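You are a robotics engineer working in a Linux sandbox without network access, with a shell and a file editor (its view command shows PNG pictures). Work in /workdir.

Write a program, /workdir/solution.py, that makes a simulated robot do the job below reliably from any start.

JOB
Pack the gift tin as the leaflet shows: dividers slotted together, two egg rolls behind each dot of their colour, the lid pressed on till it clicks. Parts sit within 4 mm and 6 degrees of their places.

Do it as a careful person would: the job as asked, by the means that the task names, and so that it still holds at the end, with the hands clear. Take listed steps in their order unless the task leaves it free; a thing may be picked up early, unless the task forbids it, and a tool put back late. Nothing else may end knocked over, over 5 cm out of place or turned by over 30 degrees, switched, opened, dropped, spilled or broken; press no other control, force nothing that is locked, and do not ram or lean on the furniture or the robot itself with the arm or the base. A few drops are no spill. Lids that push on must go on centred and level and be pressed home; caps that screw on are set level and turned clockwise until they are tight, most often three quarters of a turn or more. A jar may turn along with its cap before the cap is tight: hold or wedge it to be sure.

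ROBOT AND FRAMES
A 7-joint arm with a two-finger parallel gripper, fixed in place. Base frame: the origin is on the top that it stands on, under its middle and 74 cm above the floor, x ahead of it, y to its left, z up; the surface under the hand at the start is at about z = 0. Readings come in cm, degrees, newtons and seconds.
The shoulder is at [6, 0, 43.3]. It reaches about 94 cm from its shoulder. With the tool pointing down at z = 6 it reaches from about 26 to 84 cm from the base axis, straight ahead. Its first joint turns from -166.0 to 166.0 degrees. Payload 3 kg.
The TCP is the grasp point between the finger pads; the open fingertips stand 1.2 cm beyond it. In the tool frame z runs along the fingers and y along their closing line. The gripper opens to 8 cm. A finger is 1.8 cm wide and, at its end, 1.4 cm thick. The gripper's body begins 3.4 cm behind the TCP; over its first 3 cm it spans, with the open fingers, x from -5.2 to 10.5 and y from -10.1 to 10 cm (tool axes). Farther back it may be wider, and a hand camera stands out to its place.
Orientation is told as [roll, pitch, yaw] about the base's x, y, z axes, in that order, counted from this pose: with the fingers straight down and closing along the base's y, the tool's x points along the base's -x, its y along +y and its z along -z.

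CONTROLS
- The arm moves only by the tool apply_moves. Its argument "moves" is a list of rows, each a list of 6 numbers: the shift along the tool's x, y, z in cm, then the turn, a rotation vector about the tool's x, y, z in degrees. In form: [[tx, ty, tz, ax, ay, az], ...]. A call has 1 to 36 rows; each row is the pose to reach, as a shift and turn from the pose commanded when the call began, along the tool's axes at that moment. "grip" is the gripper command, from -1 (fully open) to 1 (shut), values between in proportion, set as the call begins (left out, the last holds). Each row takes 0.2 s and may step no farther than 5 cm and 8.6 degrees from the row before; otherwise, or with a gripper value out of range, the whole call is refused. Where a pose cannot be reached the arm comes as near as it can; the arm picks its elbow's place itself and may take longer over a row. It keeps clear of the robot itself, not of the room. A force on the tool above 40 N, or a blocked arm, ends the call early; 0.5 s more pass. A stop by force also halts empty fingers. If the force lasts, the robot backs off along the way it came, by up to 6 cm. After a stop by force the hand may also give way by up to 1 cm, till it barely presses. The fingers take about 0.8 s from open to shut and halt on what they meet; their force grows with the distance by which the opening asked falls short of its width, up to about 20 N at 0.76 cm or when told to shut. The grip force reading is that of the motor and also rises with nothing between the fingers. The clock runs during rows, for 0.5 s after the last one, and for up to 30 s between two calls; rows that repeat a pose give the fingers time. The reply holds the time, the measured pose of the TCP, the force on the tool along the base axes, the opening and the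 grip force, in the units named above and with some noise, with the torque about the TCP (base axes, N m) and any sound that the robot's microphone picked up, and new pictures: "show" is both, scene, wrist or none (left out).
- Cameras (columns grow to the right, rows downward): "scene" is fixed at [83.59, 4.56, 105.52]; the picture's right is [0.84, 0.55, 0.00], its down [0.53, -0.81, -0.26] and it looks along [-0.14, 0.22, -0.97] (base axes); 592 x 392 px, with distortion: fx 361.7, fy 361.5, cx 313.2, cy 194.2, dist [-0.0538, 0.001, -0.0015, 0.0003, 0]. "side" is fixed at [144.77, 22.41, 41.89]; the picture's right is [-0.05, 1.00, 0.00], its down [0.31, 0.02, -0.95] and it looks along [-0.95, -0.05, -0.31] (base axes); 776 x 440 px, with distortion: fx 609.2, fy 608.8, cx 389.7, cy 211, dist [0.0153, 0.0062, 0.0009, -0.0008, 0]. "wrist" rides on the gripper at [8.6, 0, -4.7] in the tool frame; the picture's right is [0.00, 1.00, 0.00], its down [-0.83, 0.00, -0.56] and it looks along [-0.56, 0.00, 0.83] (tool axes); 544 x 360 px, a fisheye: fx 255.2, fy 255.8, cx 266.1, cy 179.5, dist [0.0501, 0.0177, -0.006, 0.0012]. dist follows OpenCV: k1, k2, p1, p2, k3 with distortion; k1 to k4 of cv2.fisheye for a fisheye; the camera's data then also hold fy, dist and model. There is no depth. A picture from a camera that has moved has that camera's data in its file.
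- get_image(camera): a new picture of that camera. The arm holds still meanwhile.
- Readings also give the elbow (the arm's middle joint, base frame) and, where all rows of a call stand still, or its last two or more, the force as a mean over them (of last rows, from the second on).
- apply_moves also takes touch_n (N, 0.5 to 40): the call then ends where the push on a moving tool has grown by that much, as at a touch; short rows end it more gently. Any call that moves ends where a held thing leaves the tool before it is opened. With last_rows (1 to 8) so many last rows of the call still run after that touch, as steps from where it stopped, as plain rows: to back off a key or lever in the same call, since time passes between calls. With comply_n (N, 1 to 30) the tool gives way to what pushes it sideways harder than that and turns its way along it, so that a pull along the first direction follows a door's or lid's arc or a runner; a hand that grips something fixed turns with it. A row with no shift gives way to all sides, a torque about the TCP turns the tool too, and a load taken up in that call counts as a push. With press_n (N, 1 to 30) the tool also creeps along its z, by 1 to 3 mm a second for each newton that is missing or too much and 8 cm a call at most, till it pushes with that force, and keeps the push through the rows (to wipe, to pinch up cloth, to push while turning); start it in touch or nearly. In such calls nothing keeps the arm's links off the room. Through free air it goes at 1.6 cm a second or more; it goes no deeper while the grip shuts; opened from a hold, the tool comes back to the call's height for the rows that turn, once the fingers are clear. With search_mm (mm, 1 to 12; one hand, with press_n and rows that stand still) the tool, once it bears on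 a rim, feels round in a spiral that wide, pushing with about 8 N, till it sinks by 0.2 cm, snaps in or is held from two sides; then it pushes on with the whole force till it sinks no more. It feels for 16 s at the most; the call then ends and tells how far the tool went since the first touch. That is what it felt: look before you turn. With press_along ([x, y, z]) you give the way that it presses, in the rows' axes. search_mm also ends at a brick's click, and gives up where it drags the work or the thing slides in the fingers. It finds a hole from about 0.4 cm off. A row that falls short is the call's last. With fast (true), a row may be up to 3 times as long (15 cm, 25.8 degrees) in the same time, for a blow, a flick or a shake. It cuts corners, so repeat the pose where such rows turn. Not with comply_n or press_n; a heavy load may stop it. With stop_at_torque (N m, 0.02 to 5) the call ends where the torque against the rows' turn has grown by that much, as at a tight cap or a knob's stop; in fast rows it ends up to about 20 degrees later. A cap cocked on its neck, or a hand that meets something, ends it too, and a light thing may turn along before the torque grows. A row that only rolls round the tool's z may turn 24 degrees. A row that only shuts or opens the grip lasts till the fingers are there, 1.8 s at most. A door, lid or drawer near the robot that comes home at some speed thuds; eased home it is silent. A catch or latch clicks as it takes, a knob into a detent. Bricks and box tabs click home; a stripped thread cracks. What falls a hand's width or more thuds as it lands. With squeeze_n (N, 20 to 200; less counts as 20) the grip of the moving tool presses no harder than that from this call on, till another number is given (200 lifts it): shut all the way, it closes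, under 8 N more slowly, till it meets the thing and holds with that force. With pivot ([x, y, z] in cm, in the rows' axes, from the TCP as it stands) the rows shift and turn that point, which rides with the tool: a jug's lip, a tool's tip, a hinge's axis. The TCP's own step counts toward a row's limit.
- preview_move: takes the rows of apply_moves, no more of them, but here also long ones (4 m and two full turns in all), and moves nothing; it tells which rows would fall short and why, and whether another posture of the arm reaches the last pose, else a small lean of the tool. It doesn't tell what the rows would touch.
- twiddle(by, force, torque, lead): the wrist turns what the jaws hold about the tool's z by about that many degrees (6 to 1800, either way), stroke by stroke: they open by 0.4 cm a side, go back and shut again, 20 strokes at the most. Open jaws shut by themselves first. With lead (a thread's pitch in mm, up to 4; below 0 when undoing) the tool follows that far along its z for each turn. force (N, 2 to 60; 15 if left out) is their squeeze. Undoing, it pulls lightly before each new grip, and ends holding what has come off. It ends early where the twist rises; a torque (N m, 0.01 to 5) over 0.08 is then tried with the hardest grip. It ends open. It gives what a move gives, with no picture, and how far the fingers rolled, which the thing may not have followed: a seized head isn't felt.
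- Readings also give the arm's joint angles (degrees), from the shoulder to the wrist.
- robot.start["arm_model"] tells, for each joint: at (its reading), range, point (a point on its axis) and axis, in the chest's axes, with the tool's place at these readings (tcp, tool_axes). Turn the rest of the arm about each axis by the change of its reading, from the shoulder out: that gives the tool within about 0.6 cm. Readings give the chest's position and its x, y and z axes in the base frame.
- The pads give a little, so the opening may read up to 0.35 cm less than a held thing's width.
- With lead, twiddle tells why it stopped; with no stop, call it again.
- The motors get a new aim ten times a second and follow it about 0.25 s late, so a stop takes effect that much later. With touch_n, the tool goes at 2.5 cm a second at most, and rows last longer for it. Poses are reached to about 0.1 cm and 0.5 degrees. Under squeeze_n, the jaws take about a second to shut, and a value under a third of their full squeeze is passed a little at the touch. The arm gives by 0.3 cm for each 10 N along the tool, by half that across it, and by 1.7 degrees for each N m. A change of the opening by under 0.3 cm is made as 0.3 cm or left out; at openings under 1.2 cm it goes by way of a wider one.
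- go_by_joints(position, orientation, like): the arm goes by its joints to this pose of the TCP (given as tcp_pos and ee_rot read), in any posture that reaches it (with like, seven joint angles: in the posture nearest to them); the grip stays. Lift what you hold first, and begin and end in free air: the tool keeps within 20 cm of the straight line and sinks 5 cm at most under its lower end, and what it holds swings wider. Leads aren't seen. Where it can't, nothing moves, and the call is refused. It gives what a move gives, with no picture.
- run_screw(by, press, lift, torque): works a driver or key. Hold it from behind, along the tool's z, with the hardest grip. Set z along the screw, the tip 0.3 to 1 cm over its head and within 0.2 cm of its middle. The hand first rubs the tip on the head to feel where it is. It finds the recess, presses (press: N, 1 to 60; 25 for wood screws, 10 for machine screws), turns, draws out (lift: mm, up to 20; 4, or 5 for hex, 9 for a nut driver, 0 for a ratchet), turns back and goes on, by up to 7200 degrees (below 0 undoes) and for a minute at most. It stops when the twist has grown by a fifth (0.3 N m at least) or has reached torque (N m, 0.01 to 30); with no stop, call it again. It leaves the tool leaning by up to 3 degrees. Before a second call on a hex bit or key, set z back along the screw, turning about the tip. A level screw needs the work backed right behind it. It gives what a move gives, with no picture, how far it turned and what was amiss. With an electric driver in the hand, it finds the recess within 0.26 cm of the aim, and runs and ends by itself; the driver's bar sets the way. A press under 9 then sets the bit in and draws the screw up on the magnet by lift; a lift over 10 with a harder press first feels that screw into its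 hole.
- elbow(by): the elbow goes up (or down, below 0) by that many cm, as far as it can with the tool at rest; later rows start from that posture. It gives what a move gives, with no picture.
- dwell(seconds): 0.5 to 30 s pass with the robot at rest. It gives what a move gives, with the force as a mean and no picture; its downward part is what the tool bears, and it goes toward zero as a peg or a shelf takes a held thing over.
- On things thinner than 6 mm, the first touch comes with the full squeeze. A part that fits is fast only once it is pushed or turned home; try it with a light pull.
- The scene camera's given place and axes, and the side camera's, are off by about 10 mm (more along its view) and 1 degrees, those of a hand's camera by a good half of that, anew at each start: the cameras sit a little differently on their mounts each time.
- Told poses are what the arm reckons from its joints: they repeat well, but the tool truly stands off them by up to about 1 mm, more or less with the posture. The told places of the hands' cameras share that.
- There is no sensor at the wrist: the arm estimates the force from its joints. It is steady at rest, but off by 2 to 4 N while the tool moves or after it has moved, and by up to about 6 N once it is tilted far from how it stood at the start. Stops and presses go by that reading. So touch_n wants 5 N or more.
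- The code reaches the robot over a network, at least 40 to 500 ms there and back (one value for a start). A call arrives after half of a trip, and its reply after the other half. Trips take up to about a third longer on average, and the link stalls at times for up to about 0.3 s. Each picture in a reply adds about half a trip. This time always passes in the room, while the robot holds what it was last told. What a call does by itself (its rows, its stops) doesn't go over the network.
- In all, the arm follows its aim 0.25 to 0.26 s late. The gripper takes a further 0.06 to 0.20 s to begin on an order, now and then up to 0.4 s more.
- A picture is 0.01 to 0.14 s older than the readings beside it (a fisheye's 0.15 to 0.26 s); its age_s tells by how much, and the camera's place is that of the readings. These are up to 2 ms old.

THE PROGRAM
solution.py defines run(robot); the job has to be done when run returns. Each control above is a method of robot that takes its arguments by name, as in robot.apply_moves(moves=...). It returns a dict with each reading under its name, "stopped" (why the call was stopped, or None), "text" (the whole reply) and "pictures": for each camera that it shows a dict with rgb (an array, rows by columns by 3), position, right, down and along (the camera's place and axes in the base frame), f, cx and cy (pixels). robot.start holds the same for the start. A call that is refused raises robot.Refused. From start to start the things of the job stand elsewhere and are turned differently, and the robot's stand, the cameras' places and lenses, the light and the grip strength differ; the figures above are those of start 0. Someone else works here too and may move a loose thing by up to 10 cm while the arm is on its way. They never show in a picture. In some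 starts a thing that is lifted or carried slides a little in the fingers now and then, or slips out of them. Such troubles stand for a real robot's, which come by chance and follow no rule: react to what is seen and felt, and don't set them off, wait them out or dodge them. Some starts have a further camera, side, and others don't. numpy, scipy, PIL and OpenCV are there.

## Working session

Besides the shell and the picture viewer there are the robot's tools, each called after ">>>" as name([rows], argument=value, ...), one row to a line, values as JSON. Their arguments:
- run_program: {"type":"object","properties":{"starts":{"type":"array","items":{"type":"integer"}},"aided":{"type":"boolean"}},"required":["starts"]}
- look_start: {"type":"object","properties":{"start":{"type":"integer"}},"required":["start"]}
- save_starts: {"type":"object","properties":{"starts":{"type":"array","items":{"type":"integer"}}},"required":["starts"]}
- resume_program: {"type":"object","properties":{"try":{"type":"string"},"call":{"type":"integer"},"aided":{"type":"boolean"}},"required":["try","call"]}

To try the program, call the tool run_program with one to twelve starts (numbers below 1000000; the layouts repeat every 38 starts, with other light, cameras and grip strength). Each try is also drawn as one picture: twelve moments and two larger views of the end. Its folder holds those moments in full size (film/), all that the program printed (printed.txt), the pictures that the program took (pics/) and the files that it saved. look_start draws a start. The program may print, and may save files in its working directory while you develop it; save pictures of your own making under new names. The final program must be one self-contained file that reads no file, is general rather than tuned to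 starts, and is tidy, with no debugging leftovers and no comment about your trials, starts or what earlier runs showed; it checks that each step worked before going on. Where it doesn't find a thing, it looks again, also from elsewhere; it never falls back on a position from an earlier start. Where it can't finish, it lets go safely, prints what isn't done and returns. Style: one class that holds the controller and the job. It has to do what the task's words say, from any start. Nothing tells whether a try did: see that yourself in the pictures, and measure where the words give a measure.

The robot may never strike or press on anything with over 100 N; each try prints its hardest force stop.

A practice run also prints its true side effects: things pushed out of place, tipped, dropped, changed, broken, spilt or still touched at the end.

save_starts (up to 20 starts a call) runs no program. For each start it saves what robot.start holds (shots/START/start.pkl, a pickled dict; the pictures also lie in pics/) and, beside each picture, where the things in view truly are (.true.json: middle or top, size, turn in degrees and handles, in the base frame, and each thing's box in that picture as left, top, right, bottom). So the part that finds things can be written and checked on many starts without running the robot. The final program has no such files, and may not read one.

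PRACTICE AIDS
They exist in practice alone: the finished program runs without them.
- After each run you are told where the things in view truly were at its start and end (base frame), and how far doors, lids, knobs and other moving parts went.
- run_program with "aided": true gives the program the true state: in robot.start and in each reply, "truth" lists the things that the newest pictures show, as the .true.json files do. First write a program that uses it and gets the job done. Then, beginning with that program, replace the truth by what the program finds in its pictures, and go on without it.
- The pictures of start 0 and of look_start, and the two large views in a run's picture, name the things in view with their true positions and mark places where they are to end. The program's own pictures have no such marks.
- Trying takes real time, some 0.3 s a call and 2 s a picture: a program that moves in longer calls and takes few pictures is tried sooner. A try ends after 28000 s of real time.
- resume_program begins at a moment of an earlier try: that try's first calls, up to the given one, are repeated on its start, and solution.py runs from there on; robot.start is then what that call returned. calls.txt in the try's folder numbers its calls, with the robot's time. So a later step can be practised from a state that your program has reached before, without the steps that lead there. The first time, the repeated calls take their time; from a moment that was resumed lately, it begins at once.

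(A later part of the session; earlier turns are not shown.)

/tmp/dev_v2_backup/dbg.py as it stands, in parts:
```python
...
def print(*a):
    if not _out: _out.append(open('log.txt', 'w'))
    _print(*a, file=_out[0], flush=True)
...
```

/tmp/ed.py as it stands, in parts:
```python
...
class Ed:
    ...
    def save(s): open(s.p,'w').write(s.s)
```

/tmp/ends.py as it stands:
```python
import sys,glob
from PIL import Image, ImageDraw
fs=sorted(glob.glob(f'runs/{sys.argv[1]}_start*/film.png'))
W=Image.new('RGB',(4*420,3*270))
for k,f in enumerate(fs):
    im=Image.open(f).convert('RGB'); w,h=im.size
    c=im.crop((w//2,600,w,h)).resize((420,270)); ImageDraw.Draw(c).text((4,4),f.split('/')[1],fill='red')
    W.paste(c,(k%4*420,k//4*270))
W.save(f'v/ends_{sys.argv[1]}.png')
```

>>> run_program(starts=[180,181,182,183,184,185,186,187,188,190,191,218])

```text
start 180: the program ran to its end; ended at 809 s after 514 calls; force stops 0; side effects: none; picture: runs/045_start180/film.png
truly, at the start (base frame, cm): long divider middle [21.8, 28.8, 5.1], turned 12.0 degrees; short divider middle [17.4, 19.2, 5.1], turned 102.0 degrees; short divider middle [21.5, 20.0, 5.1], turned 102.0 degrees; short divider middle [25.6, 20.9, 5.1], turned 102.0 degrees; short divider middle [29.7, 21.7, 5.1], turned 102.0 degrees; plain egg roll middle [73.5, 33.8, 5.1], turned -110.0 degrees; plain egg roll middle [67.3, 30.4, 5.1], turned -63.0 degrees; cocoa egg roll middle [80.2, 25.6, 5.1], turned -16.0 degrees; cocoa egg roll middle [64.8, 37.0, 5.1], turned 31.0 degrees; green tea egg roll middle [63.0, 32.0, 5.1], turned 78.0 degrees; green tea egg roll middle [77.8, 32.2, 5.1], turned 125.0 degrees; strawberry egg roll middle [71.6, 28.8, 5.1], turned 172.0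 degrees; strawberry egg roll middle [82.1, 30.6, 5.1], turned -141.0 degrees; black sesame egg roll middle [69.2, 35.4, 5.1], turned -94.0 degrees; black sesame egg roll middle [75.9, 27.2, 5.1], turned -47.0 degrees; gift tin lid middle [19.9, 43.6, 2.2], turned -15.0 degrees
truly, at the end (base frame, cm): long divider middle [43.1, 26.7, 5.4], turned 0.0 degrees; short divider middle [47.0, 26.7, 5.4], turned 90.0 degrees; short divider middle [44.5, 26.7, 5.4], turned 89.0 degrees; short divider middle [41.8, 26.7, 5.4], turned 90.0 degrees; short divider middle [39.1, 26.8, 5.4], turned 90.0 degrees; plain egg roll middle [37.8, 28.1, 5.8], turned -45.0 degrees; plain egg roll middle [37.8, 25.5, 5.8], turned 1.0 degrees; cocoa egg roll middle [40.4, 25.5, 5.8], turned -102.0 degrees; cocoa egg roll middle [40.4, 28.1, 5.8], turned 81.0 degrees; green tea egg roll middle [43.1, 25.5, 5.8], turned 113.0 degrees; green tea egg roll middle [43.0, 28.1, 5.8], turned 70.0 degrees; strawberry egg roll middle [45.8, 25.5, 5.8], turned -123.0 degrees; strawberry egg roll middle [45.8, 28.1, 5.8], turned 120.0 degrees; black sesame egg roll middle [48.4, 28.0, 5.8], turned -44.0 degrees; black sesame egg roll middle [48.3, 25.5, 5.8], turned 18.0 degrees; gift tin lid middle [43.1, 26.7, 8.4], turned 0.0 degrees

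start 181: the program ran to its end; ended at 893 s after 517 calls; force stops 0; side effects: none; picture: runs/045_start181/film.png
truly, at the start (base frame, cm): long divider middle [29.3, -4.6, 5.1], turned -53.0 degrees; short divider middle [18.7, -4.6, 5.1], turned 37.0 degrees; short divider middle [21.3, -7.9, 5.1], turned 37.0 degrees; short divider middle [23.8, -11.3, 5.1], turned 37.0 degrees; short divider middle [26.3, -14.7, 5.1], turned 37.0 degrees; plain egg roll middle [68.0, -42.4, 5.1], turned -128.0 degrees; plain egg roll middle [61.0, -43.9, 5.1], turned -81.0 degrees; cocoa egg roll middle [72.0, -52.3, 5.1], turned -34.0 degrees; cocoa egg roll middle [60.7, -36.8, 5.1], turned 13.0 degrees; green tea egg roll middle [57.4, -41.1, 5.1], turned 60.0 degrees; green tea egg roll middle [71.6, -45.2, 5.1], turned 107.0 degrees; strawberry egg roll middle [64.7, -46.7, 5.1], turned 154.0 degrees; strawberry egg roll middle [75.3, -48.0, 5.1], turned -159.0 degrees; black sesame egg roll middle [64.3, -39.6, 5.1], turned -112.0 degrees; black sesame egg roll middle [68.3, -49.5, 5.1], turned -65.0 degrees; gift tin lid middle [42.4, 6.9, 2.2], turned -23.0 degrees
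truly, at the end (base frame, cm): long divider middle [49.4, -18.5, 5.4], turned 135.0 degrees; short divider middle [52.2, -21.3, 5.4], turned 45.0 degrees; short divider middle [50.4, -19.5, 5.4], turned 45.0 degrees; short divider middle [48.5, -17.6, 5.4], turned 46.0 degrees; short divider middle [46.7, -15.7, 5.4], turned 46.0 degrees; plain egg roll middle [46.5, -13.8, 5.8], turned -60.0 degrees; plain egg roll middle [44.6, -15.8, 5.8], turned -117.0 degrees; cocoa egg roll middle [46.5, -17.6, 5.8], turned -161.0 degrees; cocoa egg roll middle [48.4, -15.8, 5.8], turned -9.0 degrees; green tea egg roll middle [48.4, -19.5, 5.8], turned 38.0 degrees; green tea egg roll middle [50.3, -17.7, 5.8], turned 55.0 degrees; strawberry egg roll middle [50.3, -21.4, 5.8], turned -138.0 degrees; strawberry egg roll middle [52.2, -19.4, 5.8], turned 89.0 degrees; black sesame egg roll middle [54.0, -21.4, 5.8], turned -134.0 degrees; black sesame egg roll middle [52.3, -23.2, 5.8], turned -117.0 degrees; gift tin lid middle [49.5, -18.6, 8.5], turned -45.0 degrees

start 182: the program ran to its end; ended at 889 s after 529 calls; force stops 0; side effects: none; picture: runs/045_start182/film.png
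truly, at the start (base frame, cm): long divider middle [24.5, 17.3, 5.1], turned -5.0 degrees; short divider middle [17.4, 9.4, 5.1], turned 85.0 degrees; short divider middle [21.6, 9.0, 5.1], turned 85.0 degrees; short divider middle [25.8, 8.6, 5.1], turned 85.0 degrees; short divider middle [30.0, 8.2, 5.1], turned 85.0 degrees; plain egg roll middle [75.0, 23.0, 5.1], turned -123.0 degrees; plain egg roll middle [68.2, 21.0, 5.1], turned -76.0 degrees; cocoa egg roll middle [79.8, 13.4, 5.1], turned -29.0 degrees; cocoa egg roll middle [67.3, 28.0, 5.1], turned 18.0 degrees; green tea egg roll middle [64.4, 23.5, 5.1], turned 65.0 degrees; green tea egg roll middle [78.9, 20.5, 5.1], turned 112.0 degrees; strawberry egg roll middle [72.1, 18.5, 5.1], turned 159.0 degrees; strawberry egg roll middle [82.7, 17.9, 5.1], turned -154.0 degrees; black sesame egg roll middle [71.2, 25.5, 5.1], turned -107.0 degrees; black sesame egg roll middle [75.9, 15.9, 5.1], turned -60.0 degrees; gift tin lid middle [20.3, 31.6, 2.2], turned -33.0 degrees
truly, at the end (base frame, cm): long divider middle [48.2, 21.9, 5.4], turned 180.0 degrees; short divider middle [52.1, 21.9, 5.4], turned 90.0 degrees; short divider middle [49.4, 21.9, 5.4], turned 90.0 degrees; short divider middle [46.8, 21.9, 5.4], turned 90.0 degrees; short divider middle [44.2, 21.9, 5.4], turned 90.0 degrees; plain egg roll middle [42.8, 23.2, 5.8], turned -45.0 degrees; plain egg roll middle [42.8, 20.4, 5.8], turned -29.0 degrees; cocoa egg roll middle [45.5, 20.5, 5.8], turned -56.0 degrees; cocoa egg roll middle [45.5, 23.1, 5.8], turned -23.0 degrees; green tea egg roll middle [48.1, 20.5, 5.8], turned 98.0 degrees; green tea egg roll middle [48.0, 23.1, 5.8], turned -170.0 degrees; strawberry egg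 roll middle [50.7, 20.6, 5.8], turned -153.0 degrees; strawberry egg roll middle [50.7, 23.1, 5.8], turned 164.0 degrees; black sesame egg roll middle [53.4, 23.1, 5.8], turned -74.0 degrees; black sesame egg roll middle [53.4, 20.5, 5.8], turned -72.0 degrees; gift tin lid middle [48.1, 21.9, 8.4], turned 0.0 degrees

start 183: the program ran to its end; ended at 780 s after 487 calls; force stops 0; side effects: none; picture: runs/045_start183/film.png
truly, at the start (base frame, cm): long divider middle [27.8, 17.9, 5.1], turned -30.0 degrees; short divider middle [18.1, 13.6, 5.1], turned 60.0 degrees; short divider middle [21.8, 11.5, 5.1], turned 60.0 degrees; short divider middle [25.5, 9.5, 5.1], turned 60.0 degrees; short divider middle [29.1, 7.4, 5.1], turned 60.0 degrees; plain egg roll middle [79.3, 22.4, 5.1], turned -103.0 degrees; plain egg roll middle [73.7, 18.2, 5.1], turned -56.0 degrees; cocoa egg roll middle [87.1, 15.1, 5.1], turned -9.0 degrees; cocoa egg roll middle [70.4, 24.4, 5.1], turned 38.0 degrees; green tea egg roll middle [69.2, 19.2, 5.1], turned 85.0 degrees; green tea egg roll middle [83.8, 21.4, 5.1], turned 132.0 degrees; strawberry egg roll middle [78.2, 17.1, 5.1], turned 179.0 degrees; strawberry egg roll middle [88.3, 20.4, 5.1], turned -134.0 degrees; black sesame egg roll middle [74.9, 23.4, 5.1], turned -87.0 degrees; black sesame egg roll middle [82.6, 16.1, 5.1], turned -40.0 degrees; gift tin lid middle [22.3, 36.5, 2.2], turned 16.0 degrees
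truly, at the end (base frame, cm): long divider middle [48.0, 21.8, 5.4], turned -1.0 degrees; short divider middle [52.0, 21.7, 5.4], turned 90.0 degrees; short divider middle [49.4, 21.8, 5.4], turned -91.0 degrees; short divider middle [46.7, 21.8, 5.4], turned 90.0 degrees; short divider middle [44.1, 21.8, 5.4], turned 89.0 degrees; plain egg roll middle [42.8, 23.1, 5.8], turned -90.0 degrees; plain egg roll middle [42.7, 20.5, 5.8], turned 16.0 degrees; cocoa egg roll middle [45.4, 20.5, 5.8], turned -146.0 degrees; cocoa egg roll middle [45.5, 23.1, 5.8], turned 21.0 degrees; green tea egg roll middle [48.0, 20.5, 5.8], turned 53.0 degrees; green tea egg roll middle [48.0, 23.1, 5.8], turned 73.0 degrees; strawberry egg roll middle [50.7, 20.5, 5.8], turned -109.0 degrees; strawberry egg roll middle [50.7, 23.1, 5.8], turned 105.0 degrees; black sesame egg roll middle [53.4, 23.0, 5.8], turned -45.0 degrees; black sesame egg roll middle [53.3, 20.4, 5.8], turned -72.0 degrees; gift tin lid middle [48.1, 21.8, 8.5], turned -1.0 degrees

start 184: the program ran to its end; ended at 1045 s after 521 calls; force stops 0; side effects: none; picture: runs/045_start184/film.png
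truly, at the start (base frame, cm): long divider middle [27.6, 29.1, 5.1], turned 7.0 degrees; short divider middle [22.4, 19.9, 5.1], turned 97.0 degrees; short divider middle [26.6, 20.4, 5.1], turned 97.0 degrees; short divider middle [30.8, 20.9, 5.1], turned 97.0 degrees; short divider middle [34.9, 21.4, 5.1], turned 97.0 degrees; plain egg roll middle [79.3, 24.8, 5.1], turned -91.0 degrees; plain egg roll middle [74.6, 19.4, 5.1], turned -44.0 degrees; cocoa egg roll middle [88.4, 19.3, 5.1], turned 3.0 degrees; cocoa egg roll middle [70.1, 24.9, 5.1], turned 50.0 degrees; green tea egg roll middle [70.0, 19.5, 5.1], turned 97.0 degrees; green tea egg roll middle [83.9, 24.7, 5.1], turned 144.0 degrees; strawberry egg roll middle [79.2, 19.4, 5.1], turned -169.0 degrees; strawberry egg roll middle [88.5, 24.7, 5.1], turned -122.0 degrees; black sesame egg roll middle [74.7, 24.8, 5.1], turned -75.0 degrees; black sesame egg roll middle [83.8, 19.3, 5.1], turned -28.0 degrees; gift tin lid middle [30.2, 41.0, 2.2], turned -17.0 degrees
truly, at the end (base frame, cm): long divider middle [53.1, 26.8, 5.4], turned 0.0 degrees; short divider middle [57.1, 26.7, 5.4], turned 90.0 degrees; short divider middle [54.4, 26.8, 5.4], turned 90.0 degrees; short divider middle [51.8, 26.8, 5.4], turned 89.0 degrees; short divider middle [49.2, 26.8, 5.4], turned 90.0 degrees; plain egg roll middle [47.7, 25.5, 5.8], turned -120.0 degrees; plain egg roll middle [47.7, 28.2, 5.8], turned 15.0 degrees; cocoa egg roll middle [50.4, 28.2, 5.8], turned -101.0 degrees; cocoa egg roll middle [50.3, 25.5, 5.8], turned 95.0 degrees; green tea egg roll middle [53.0, 28.1, 5.8], turned 128.0 degrees; green tea egg roll middle [53.0, 25.5, 5.8], turned 55.0 degrees; strawberry egg roll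 middle [55.7, 28.0, 5.8], turned -105.0 degrees; strawberry egg roll middle [55.6, 25.5, 5.8], turned 119.0 degrees; black sesame egg roll middle [58.3, 25.6, 5.8], turned -105.0 degrees; black sesame egg roll middle [58.4, 28.0, 5.8], turned -58.0 degrees; gift tin lid middle [28.5, 36.6, 3.0], turned -16.0 degrees
Not done, as the lid was not found. Still to be packed: lid.

start 185: the program ran to its end; ended at 743 s after 502 calls; force stops 0; side effects: none; picture: runs/045_start185/film.png
truly, at the start (base frame, cm): long divider middle [25.6, 27.6, 5.1], turned 18.0 degrees; short divider middle [22.2, 17.6, 5.1], turned 108.0 degrees; short divider middle [26.2, 18.9, 5.1], turned 108.0 degrees; short divider middle [30.2, 20.2, 5.1], turned 108.0 degrees; short divider middle [34.2, 21.4, 5.1], turned 108.0 degrees; plain egg roll middle [65.9, 15.5, 5.1], turned -102.0 degrees; plain egg roll middle [60.3, 11.1, 5.1], turned -55.0 degrees; cocoa egg roll middle [73.8, 8.3, 5.1], turned -8.0 degrees; cocoa egg roll middle [56.9, 17.3, 5.1], turned 39.0 degrees; green tea egg roll middle [55.8, 12.1, 5.1], turned 86.0 degrees; green tea egg roll middle [70.4, 14.5, 5.1], turned 133.0 degrees; strawberry egg roll middle [64.8, 10.2, 5.1], turned -180.0 degrees; strawberry egg roll middle [74.9, 13.6, 5.1], turned -133.0 degrees; black sesame egg roll middle [61.4, 16.4, 5.1], turned -86.0 degrees; black sesame egg roll middle [69.3, 9.2, 5.1], turned -39.0 degrees; gift tin lid middle [24.6, 37.1, 2.2], turned -4.0 degrees
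truly, at the end (base frame, cm): long divider middle [53.1, 26.9, 5.4], turned 0.0 degrees; short divider middle [57.2, 26.9, 5.4], turned 89.0 degrees; short divider middle [54.4, 26.9, 5.4], turned 90.0 degrees; short divider middle [51.8, 26.9, 5.4], turned 90.0 degrees; short divider middle [49.1, 26.9, 5.4], turned 90.0 degrees; plain egg roll middle [47.7, 28.2, 5.8], turned -105.0 degrees; plain egg roll middle [47.7, 25.5, 5.8], turned -43.0 degrees; cocoa egg roll middle [50.5, 25.6, 5.8], turned -25.0 degrees; cocoa egg roll middle [50.3, 28.1, 5.8], turned 52.0 degrees; green tea egg roll middle [53.1, 25.5, 5.8], turned 113.0 degrees; green tea egg roll middle [53.1, 28.1, 5.8], turned 146.0 degrees; strawberry egg roll middle [55.7, 25.6, 5.8], turned -151.0 degrees; strawberry egg roll middle [55.6, 28.1, 5.8], turned -136.0 degrees; black sesame egg roll middle [58.3, 28.2, 5.8], turned -74.0 degrees; black sesame egg roll middle [58.3, 25.6, 5.8], turned -27.0 degrees; gift tin lid middle [53.1, 26.9, 8.4], turned 0.0 degrees

start 186: the program ran to its end; ended at 810 s after 491 calls; force stops 0; side effects: none; picture: runs/045_start186/film.png
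truly, at the start (base frame, cm): long divider middle [35.8, 1.5, 5.1], turned -52.0 degrees; short divider middle [25.2, 1.2, 5.1], turned 38.0 degrees; short divider middle [27.8, -2.1, 5.1], turned 38.0 degrees; short divider middle [30.4, -5.4, 5.1], turned 38.0 degrees; short divider middle [33.0, -8.7, 5.1], turned 38.0 degrees; plain egg roll middle [57.5, -40.7, 5.1], turned -142.0 degrees; plain egg roll middle [50.4, -40.4, 5.1], turned -95.0 degrees; cocoa egg roll middle [58.9, -51.2, 5.1], turned -48.0 degrees; cocoa egg roll middle [51.8, -33.4, 5.1], turned -1.0 degrees; green tea egg roll middle [47.5, -36.7, 5.1], turned 46.0 degrees; green tea egg roll middle [60.3, -44.3, 5.1], turned 93.0 degrees; strawberry egg roll middle [53.2, -44.0, 5.1], turned 140.0 degrees; strawberry egg roll middle [63.1, -47.9, 5.1], turned -173.0 degrees; black sesame egg roll middle [54.6, -37.0, 5.1], turned -126.0 degrees; black sesame egg roll middle [56.0, -47.6, 5.1], turned -79.0 degrees; gift tin lid middle [39.9, 9.4, 2.2], turned -39.0 degrees
truly, at the end (base frame, cm): long divider middle [49.4, -18.5, 5.4], turned -45.0 degrees; short divider middle [52.2, -21.3, 5.4], turned 45.0 degrees; short divider middle [50.3, -19.4, 5.4], turned 45.0 degrees; short divider middle [48.4, -17.5, 5.4], turned 45.0 degrees; short divider middle [46.6, -15.6, 5.4], turned 45.0 degrees; plain egg roll middle [46.6, -13.9, 5.8], turned -75.0 degrees; plain egg roll middle [44.8, -15.7, 5.8], turned -45.0 degrees; cocoa egg roll middle [46.6, -17.5, 5.8], turned -73.0 degrees; cocoa egg roll middle [48.4, -15.7, 5.8], turned 35.0 degrees; green tea egg roll middle [48.5, -19.4, 5.8], turned 53.0 degrees; green tea egg roll middle [50.3, -17.5, 5.8], turned 160.0 degrees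; strawberry egg roll middle [50.3, -21.3, 5.8], turned 132.0 degrees; strawberry egg roll middle [52.1, -19.3, 5.8], turned 149.0 degrees; black sesame egg roll middle [54.1, -21.3, 5.8], turned -120.0 degrees; black sesame egg roll middle [52.2, -23.2, 5.8], turned -88.0 degrees; gift tin lid middle [49.4, -18.5, 8.4], turned -45.0 degrees

start 187: the program ran to its end; ended at 701 s after 487 calls; force stops 0; side effects: none; picture: runs/045_start187/film.png
truly, at the start (base frame, cm): long divider middle [25.5, 58.2, 5.1], turned -96.0 degrees; short divider middle [17.7, 65.4, 5.1], turned -6.0 degrees; short divider middle [17.3, 61.2, 5.1], turned -6.0 degrees; short divider middle [16.8, 57.0, 5.1], turned -6.0 degrees; short divider middle [16.4, 52.8, 5.1], turned -6.0 degrees; plain egg roll middle [31.7, 8.9, 5.1], turned -176.0 degrees; plain egg roll middle [26.0, 13.1, 5.1], turned -129.0 degrees; cocoa egg roll middle [26.9, -0.7, 5.1], turned -82.0 degrees; cocoa egg roll middle [31.1, 18.0, 5.1], turned -35.0 degrees; green tea egg roll middle [25.7, 17.7, 5.1], turned 12.0 degrees; green tea egg roll middle [32.0, 4.3, 5.1], turned 59.0 degrees; strawberry egg roll middle [26.3, 8.5, 5.1], turned 106.0 degrees; strawberry egg roll middle [32.3, -0.3, 5.1], turned 153.0 degrees; black sesame egg roll middle [31.4, 13.5, 5.1], turned -160.0 degrees; black sesame egg roll middle [26.6, 3.9, 5.1], turned -113.0 degrees; gift tin lid middle [38.4, 51.0, 2.2], turned -102.0 degrees
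truly, at the end (base frame, cm): long divider middle [26.9, 37.1, 5.4], turned -90.0 degrees; short divider middle [26.9, 41.0, 5.4], turned 0.0 degrees; short divider middle [26.9, 38.4, 5.4], turned 0.0 degrees; short divider middle [26.8, 35.7, 5.4], turned 0.0 degrees; short divider middle [26.9, 33.1, 5.4], turned 0.0 degrees; plain egg roll middle [28.2, 42.4, 5.8], turned -135.0 degrees; plain egg roll middle [25.5, 42.4, 5.8], turned -88.0 degrees; cocoa egg roll middle [25.6, 39.7, 5.8], turned 16.0 degrees; cocoa egg roll middle [28.2, 39.8, 5.8], turned -10.0 degrees; green tea egg roll middle [25.6, 37.1, 5.8], turned 23.0 degrees; green tea egg roll middle [28.1, 37.1, 5.8], turned 115.0 degrees; strawberry egg roll middle [25.6, 34.5, 5.8], turned 147.0 degrees; strawberry egg roll middle [28.1, 34.4, 5.8], turned -166.0 degrees; black sesame egg roll middle [28.1, 31.8, 5.8], turned -149.0 degrees; black sesame egg roll middle [25.5, 31.7, 5.8], turned -88.0 degrees; gift tin lid middle [26.9, 37.1, 8.5], turned -90.0 degrees

start 188: the program ran to its end; ended at 775 s after 481 calls; force stops 0; side effects: none; picture: runs/045_start188/film.png
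truly, at the start (base frame, cm): long divider middle [28.0, 62.7, 5.1], turned -72.0 degrees; short divider middle [18.0, 66.1, 5.1], turned 18.0 degrees; short divider middle [19.2, 62.2, 5.1], turned 18.0 degrees; short divider middle [20.5, 58.2, 5.1], turned 18.0 degrees; short divider middle [21.8, 54.2, 5.1], turned 18.0 degrees; plain egg roll middle [36.6, 6.2, 5.1], turned 166.0 degrees; plain egg roll middle [32.5, 12.0, 5.1], turned -147.0 degrees; cocoa egg roll middle [29.2, -1.4, 5.1], turned -100.0 degrees; cocoa egg roll middle [38.9, 15.1, 5.1], turned -53.0 degrees; green tea egg roll middle [33.6, 16.4, 5.1], turned -6.0 degrees; green tea egg roll middle [35.5, 1.7, 5.1], turned 41.0 degrees; strawberry egg roll middle [31.4, 7.5, 5.1], turned 88.0 degrees; strawberry egg roll middle [34.4, -2.7, 5.1], turned 135.0 degrees; black sesame egg roll middle [37.7, 10.6, 5.1], turned -178.0 degrees; black sesame egg roll middle [30.3, 3.0, 5.1], turned -131.0 degrees; gift tin lid middle [42.5, 53.6, 2.2], turned -87.0 degrees
truly, at the end (base frame, cm): long divider middle [26.9, 37.1, 5.4], turned -90.0 degrees; short divider middle [26.8, 41.1, 5.4], turned 0.0 degrees; short divider middle [26.9, 38.4, 5.4], turned 0.0 degrees; short divider middle [26.8, 35.8, 5.4], turned 0.0 degrees; short divider middle [26.9, 33.1, 5.4], turned 0.0 degrees; plain egg roll middle [28.1, 42.4, 5.8], turned -180.0 degrees; plain egg roll middle [25.5, 42.3, 5.8], turned -103.0 degrees; cocoa egg roll middle [25.5, 39.7, 5.8], turned -10.0 degrees; cocoa egg roll middle [28.1, 39.7, 5.8], turned -23.0 degrees; green tea egg roll middle [25.5, 37.1, 5.8], turned 23.0 degrees; green tea egg roll middle [28.1, 37.1, 5.8], turned 86.0 degrees; strawberry egg roll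 middle [25.5, 34.4, 5.8], turned 72.0 degrees; strawberry egg roll middle [28.1, 34.4, 5.8], turned 180.0 degrees; black sesame egg roll middle [28.1, 31.8, 5.8], turned -135.0 degrees; black sesame egg roll middle [25.5, 31.7, 5.8], turned -73.0 degrees; gift tin lid middle [26.9, 37.1, 8.5], turned -90.0 degrees

start 190: the program ran to its end; ended at 737 s after 457 calls; force stops 0; side effects: none; picture: runs/045_start190/film.png
truly, at the start (base frame, cm): long divider middle [33.8, 22.7, 5.1], turned -33.0 degrees; short divider middle [23.9, 19.1, 5.1], turned 57.0 degrees; short divider middle [27.4, 16.8, 5.1], turned 57.0 degrees; short divider middle [30.9, 14.4, 5.1], turned 57.0 degrees; short divider middle [34.4, 12.1, 5.1], turned 57.0 degrees; plain egg roll middle [81.6, 27.1, 5.1], turned -124.0 degrees; plain egg roll middle [74.7, 25.1, 5.1], turned -77.0 degrees; cocoa egg roll middle [86.3, 17.5, 5.1], turned -30.0 degrees; cocoa egg roll middle [73.9, 32.2, 5.1], turned 17.0 degrees; green tea egg roll middle [70.9, 27.6, 5.1], turned 64.0 degrees; green tea egg roll middle [85.4, 24.5, 5.1], turned 111.0 degrees; strawberry egg roll middle [78.6, 22.6, 5.1], turned 158.0 degrees; strawberry egg roll middle [89.2, 22.0, 5.1], turned -155.0 degrees; black sesame egg roll middle [77.7, 29.6, 5.1], turned -108.0 degrees; black sesame egg roll middle [82.4, 20.0, 5.1], turned -61.0 degrees; gift tin lid middle [25.5, 36.0, 2.2], turned 0.0 degrees
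truly, at the end (base frame, cm): long divider middle [53.1, 26.8, 5.4], turned 0.0 degrees; short divider middle [57.0, 26.8, 5.4], turned 90.0 degrees; short divider middle [54.4, 26.8, 5.4], turned 90.0 degrees; short divider middle [51.7, 26.8, 5.4], turned 90.0 degrees; short divider middle [49.1, 26.8, 5.4], turned 90.0 degrees; plain egg roll middle [47.8, 28.1, 5.8], turned -180.0 degrees; plain egg roll middle [47.7, 25.5, 5.8], turned -118.0 degrees; cocoa egg roll middle [50.4, 25.6, 5.8], turned -116.0 degrees; cocoa egg roll middle [50.4, 28.1, 5.8], turned -9.0 degrees; green tea egg roll middle [53.1, 25.4, 5.8], turned 98.0 degrees; green tea egg roll middle [53.0, 28.0, 5.8], turned 56.0 degrees; strawberry egg roll middle [55.8, 25.5, 5.8], turned -137.0 degrees; strawberry egg roll middle [55.7, 28.2, 5.8], turned 120.0 degrees; black sesame egg roll middle [58.4, 28.0, 5.8], turned -59.0 degrees; black sesame egg roll middle [58.4, 25.5, 5.8], turned -88.0 degrees; gift tin lid middle [53.1, 26.8, 8.5], turned 0.0 degrees

start 191: the program ran to its end; ended at 769 s after 496 calls; force stops 0; side effects: none; picture: runs/045_start191/film.png
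truly, at the start (base frame, cm): long divider middle [21.5, 26.0, 5.1], turned 22.0 degrees; short divider middle [18.7, 15.8, 5.1], turned 112.0 degrees; short divider middle [22.7, 17.4, 5.1], turned 112.0 degrees; short divider middle [26.6, 18.9, 5.1], turned 112.0 degrees; short divider middle [30.5, 20.4, 5.1], turned 112.0 degrees; plain egg roll middle [74.1, 24.1, 5.1], turned -77.0 degrees; plain egg roll middle [70.9, 17.8, 5.1], turned -30.0 degrees; cocoa egg roll middle [84.3, 21.0, 5.1], turned 17.0 degrees; cocoa egg roll middle [65.2, 22.0, 5.1], turned 64.0 degrees; green tea egg roll middle [66.4, 16.7, 5.1], turned 111.0 degrees; green tea egg roll middle [78.6, 25.2, 5.1], turned 158.0 degrees; strawberry egg roll middle [75.4, 18.8, 5.1], turned -155.0 degrees; strawberry egg roll middle [83.1, 26.2, 5.1], turned -108.0 degrees; black sesame egg roll middle [69.7, 23.1, 5.1], turned -61.0 degrees; black sesame egg roll middle [79.9, 19.9, 5.1], turned -14.0 degrees; gift tin lid middle [27.5, 36.1, 2.2], turned 0.0 degrees
truly, at the end (base frame, cm): long divider middle [48.1, 21.8, 5.4], turned 0.0 degrees; short divider middle [52.0, 21.8, 5.4], turned 90.0 degrees; short divider middle [49.4, 21.8, 5.4], turned 90.0 degrees; short divider middle [46.8, 21.8, 5.4], turned 90.0 degrees; short divider middle [44.1, 21.8, 5.4], turned 90.0 degrees; plain egg roll middle [42.8, 20.5, 5.8], turned -121.0 degrees; plain egg roll middle [42.7, 23.0, 5.8], turned 15.0 degrees; cocoa egg roll middle [45.4, 23.1, 5.8], turned -57.0 degrees; cocoa egg roll middle [45.3, 20.5, 5.8], turned 96.0 degrees; green tea egg roll middle [48.0, 23.1, 5.8], turned 143.0 degrees; green tea egg roll middle [48.1, 20.5, 5.8], turned -125.0 degrees; strawberry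 egg roll middle [50.7, 23.1, 5.8], turned -92.0 degrees; strawberry egg roll middle [50.7, 20.5, 5.8], turned 150.0 degrees; black sesame egg roll middle [53.3, 20.5, 5.8], turned -29.0 degrees; black sesame egg roll middle [53.3, 23.1, 5.8], turned 48.0 degrees; gift tin lid middle [48.1, 21.9, 8.5], turned 0.0 degrees

start 218: the program ran to its end; ended at 762 s after 478 calls; force stops 0; side effects: none; picture: runs/045_start218/film.png
truly, at the start (base frame, cm): long divider middle [21.8, 28.8, 5.1], turned 12.0 degrees; short divider middle [17.4, 19.2, 5.1], turned 102.0 degrees; short divider middle [21.5, 20.0, 5.1], turned 102.0 degrees; short divider middle [25.6, 20.9, 5.1], turned 102.0 degrees; short divider middle [29.7, 21.7, 5.1], turned 102.0 degrees; plain egg roll middle [73.5, 33.8, 5.1], turned -110.0 degrees; plain egg roll middle [67.3, 30.4, 5.1], turned -63.0 degrees; cocoa egg roll middle [80.2, 25.6, 5.1], turned -16.0 degrees; cocoa egg roll middle [64.8, 37.0, 5.1], turned 31.0 degrees; green tea egg roll middle [63.0, 32.0, 5.1], turned 78.0 degrees; green tea egg roll middle [77.8, 32.2, 5.1], turned 125.0 degrees; strawberry egg roll middle [71.6, 28.8, 5.1], turned 172.0 degrees; strawberry egg roll middle [82.1, 30.6, 5.1], turned -141.0 degrees; black sesame egg roll middle [69.2, 35.4, 5.1], turned -94.0 degrees; black sesame egg roll middle [75.9, 27.2, 5.1], turned -47.0 degrees; gift tin lid middle [19.9, 43.6, 2.2], turned -15.0 degrees
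truly, at the end (base frame, cm): long divider middle [43.1, 26.8, 5.4], turned 0.0 degrees; short divider middle [47.0, 26.9, 5.4], turned 90.0 degrees; short divider middle [44.4, 26.9, 5.4], turned 90.0 degrees; short divider middle [41.7, 26.8, 5.4], turned 90.0 degrees; short divider middle [39.1, 26.8, 5.4], turned 90.0 degrees; plain egg roll middle [37.8, 28.2, 5.8], turned -29.0 degrees; plain egg roll middle [37.8, 25.5, 5.8], turned -102.0 degrees; cocoa egg roll middle [40.4, 25.5, 5.8], turned -103.0 degrees; cocoa egg roll middle [40.4, 28.1, 5.8], turned 81.0 degrees; green tea egg roll middle [43.0, 25.6, 5.8], turned 114.0 degrees; green tea egg roll middle [43.0, 28.2, 5.8], turned 70.0 degrees; strawberry egg roll middle [45.6, 25.5, 5.8], turned 133.0 degrees; strawberry egg roll middle [45.7, 28.2, 5.8], turned 119.0 degrees; black sesame egg roll middle [48.4, 28.1, 5.8], turned -44.0 degrees; black sesame egg roll middle [48.3, 25.5, 5.8], turned 18.0 degrees; gift tin lid middle [43.1, 26.8, 8.5], turned 0.0 degrees
```

```bash
cd /workdir; cmp solution.py runs/045_start218/solution.py && echo same; for d in runs/045_start*; do echo "$d: $(head -c 200 $d/printed.txt)"; done; python /tmp/ends.py 045; python - <<'E'
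from PIL import Image, ImageDraw
import glob
fs=sorted(glob.glob('runs/045_start184/pics/*_wrist.png'))
print([f[-13:-10] for f in fs[-24:]])
fs=fs[-20:]
W=Image.new('RGB',(5*380,4*252))
for k,f in enumerate(fs):
    c=Image.open(f).convert('RGB').resize((380,252)); ImageDraw.Draw(c).text((30,4),f[-13:-10],fill='red'); W.paste(c,(k%5*380,k//5*252))
W.save('v/f184.png')
E
tail -75 runs/045_start184/calls.txt | awk '{printf "%s:%s:%s  ",$1,$2,substr($4,1,2)}'
```

```text
same
runs/045_start180: 
runs/045_start181: 
runs/045_start182: 
runs/045_start183: 
runs/045_start184: Not done, as the lid was not found. Still to be packed: lid.
runs/045_start185: 
runs/045_start186: 
runs/045_start187: 
runs/045_start188: 
runs/045_start190: 
runs/045_start191: 
runs/045_start218: 
['481', '496', '505', '507', '511', '513', '524', '527', '529', '531', '533', '535', '538', '540', '543', '546', '549', '552', '557', '560', '564', '567', '570', '573']
447:814.4:ap  448:816.3:ap  449:818.4:ap  450:820.6:ap  451:821.8:ap  452:823.7:ap  453:824.9:ap  454:828.3:go  455:830.2:ap  456:833.8:ap  457:837.4:go  458:837.9:pr  459:839.0:ap  460:842.9:ap  461:844.0:ap  462:849.3:ap  463:850.6:ap  464:852.8:ap  465:854.0:ap  466:856.7:ap  467:858.5:ap  468:860.0:ap  469:861.8:ap  470:863.1:ap  471:865.4:go  472:866.5:ap  473:874.9:go  474:876.0:ap  475:883.8:go  476:884.9:ap  477:888.0:go  478:889.2:ap  479:892.2:go  480:893.3:ap  481:902.7:go  482:903.9:ap  483:908.1:ge  484:911.5:go  485:912.6:ap  486:920.7:go  487:921.9:ap  488:927.8:ge  489:932.9:go  490:934.0:ap  491:934.5:ge  492:943.2:go  493:945.1:ap  494:945.6:ge  495:954.9:go  496:956.0:ap  497:964.8:go  498:967.4:go  499:968.5:ap  500:972.3:ge  501:980.1:go  502:983.0:go  503:985.9:go  504:987.0:ap  505:987.7:ge  506:995.7:go  507:996.8:ap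  508:997.5:ge  509:1002.9:go  510:1005.2:go  511:1006.4:ap  512:1007.0:ge  513:1014.7:go  514:1015.9:ap  515:1016.6:ge  516:1024.2:go  517:1025.4:ap  518:1034.6:go  519:1036.8:go  520:1038.6:ap  521:1045.1:ap  
```

View /workdir/v/f184.png

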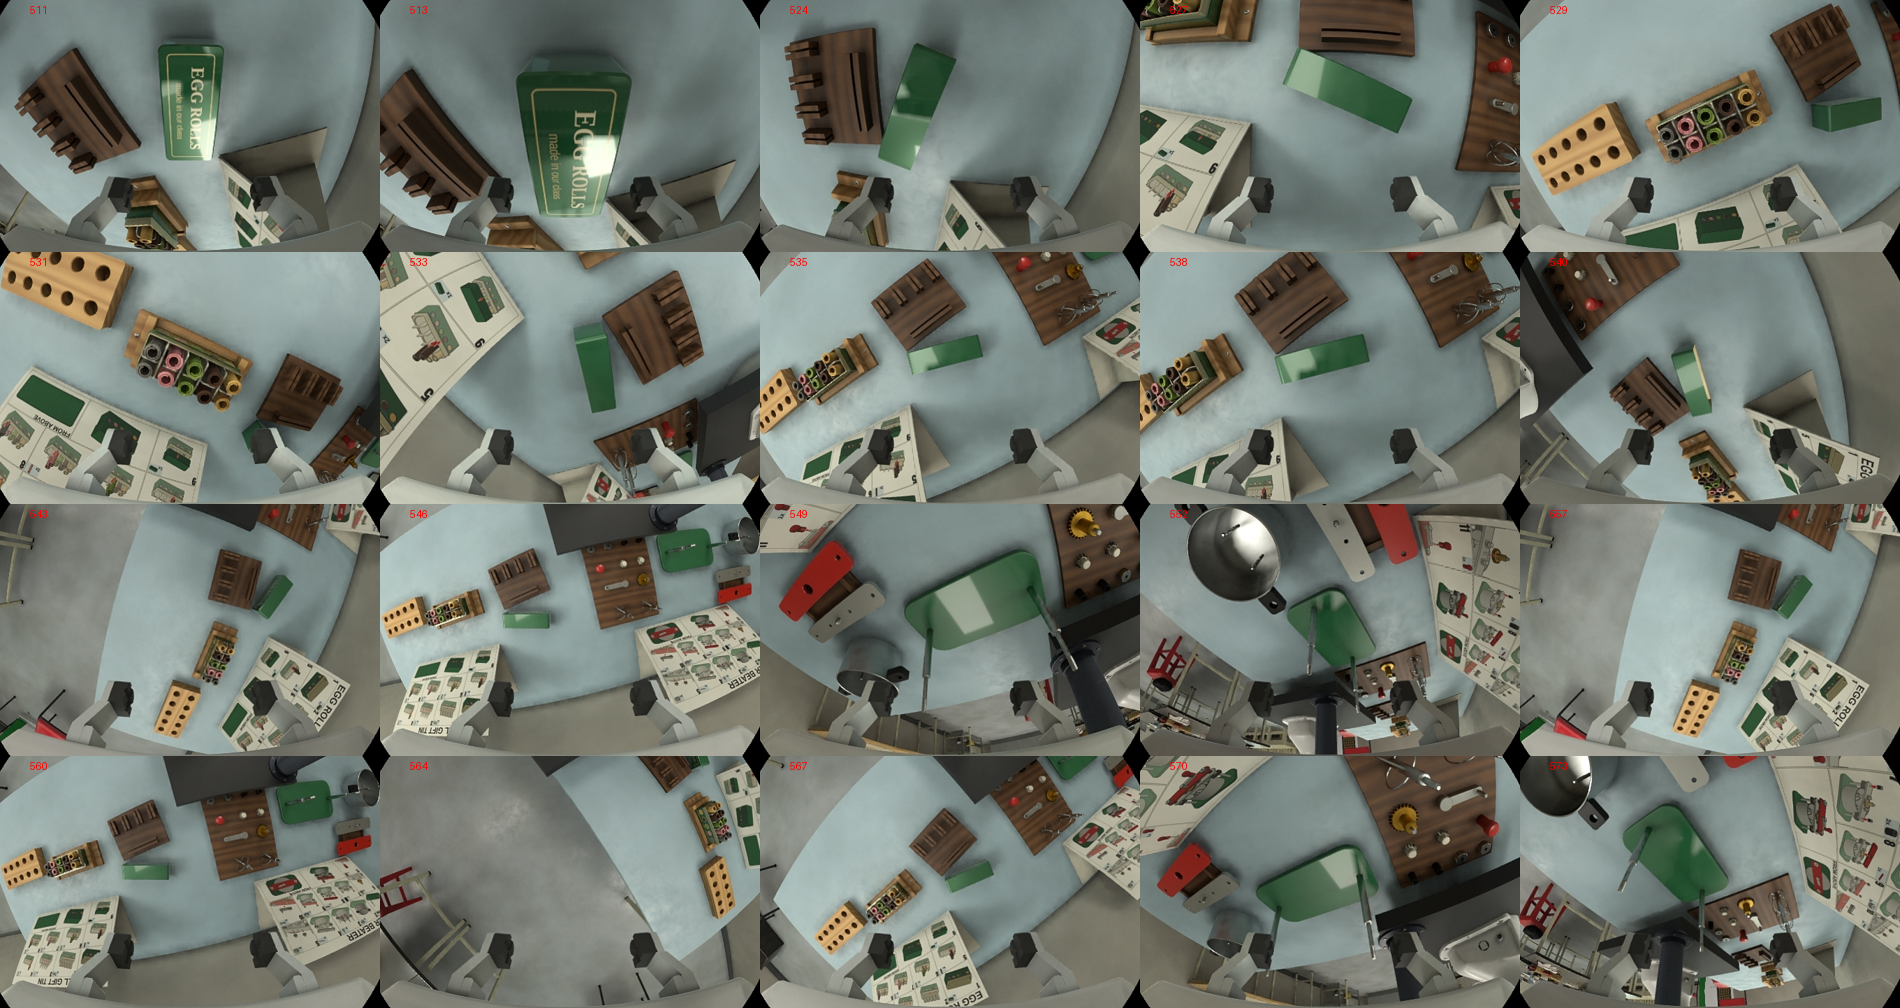

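View /workdir/v/ends_045.png

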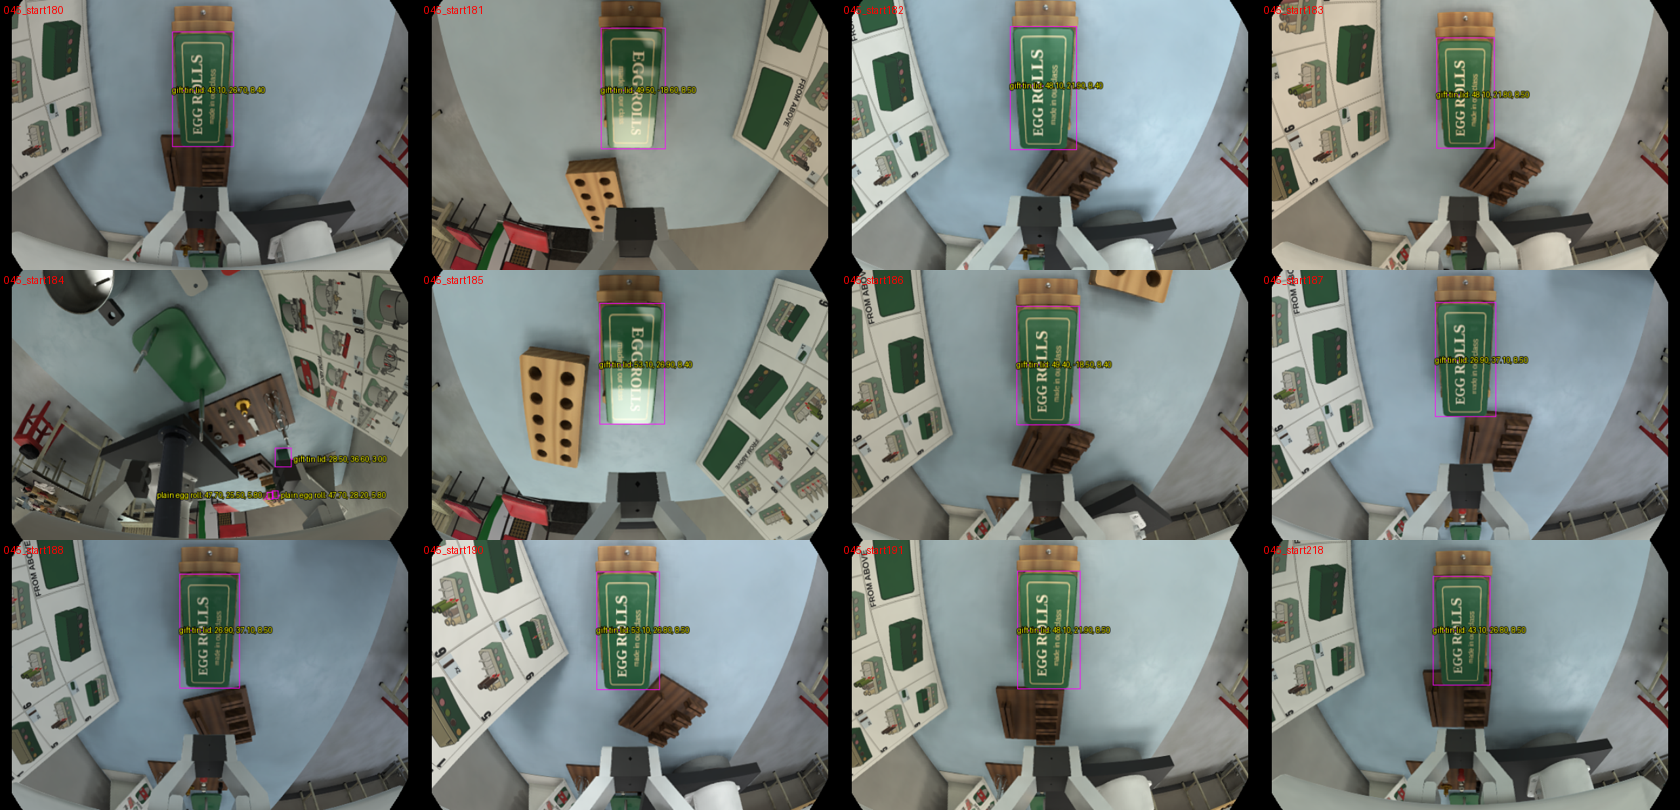

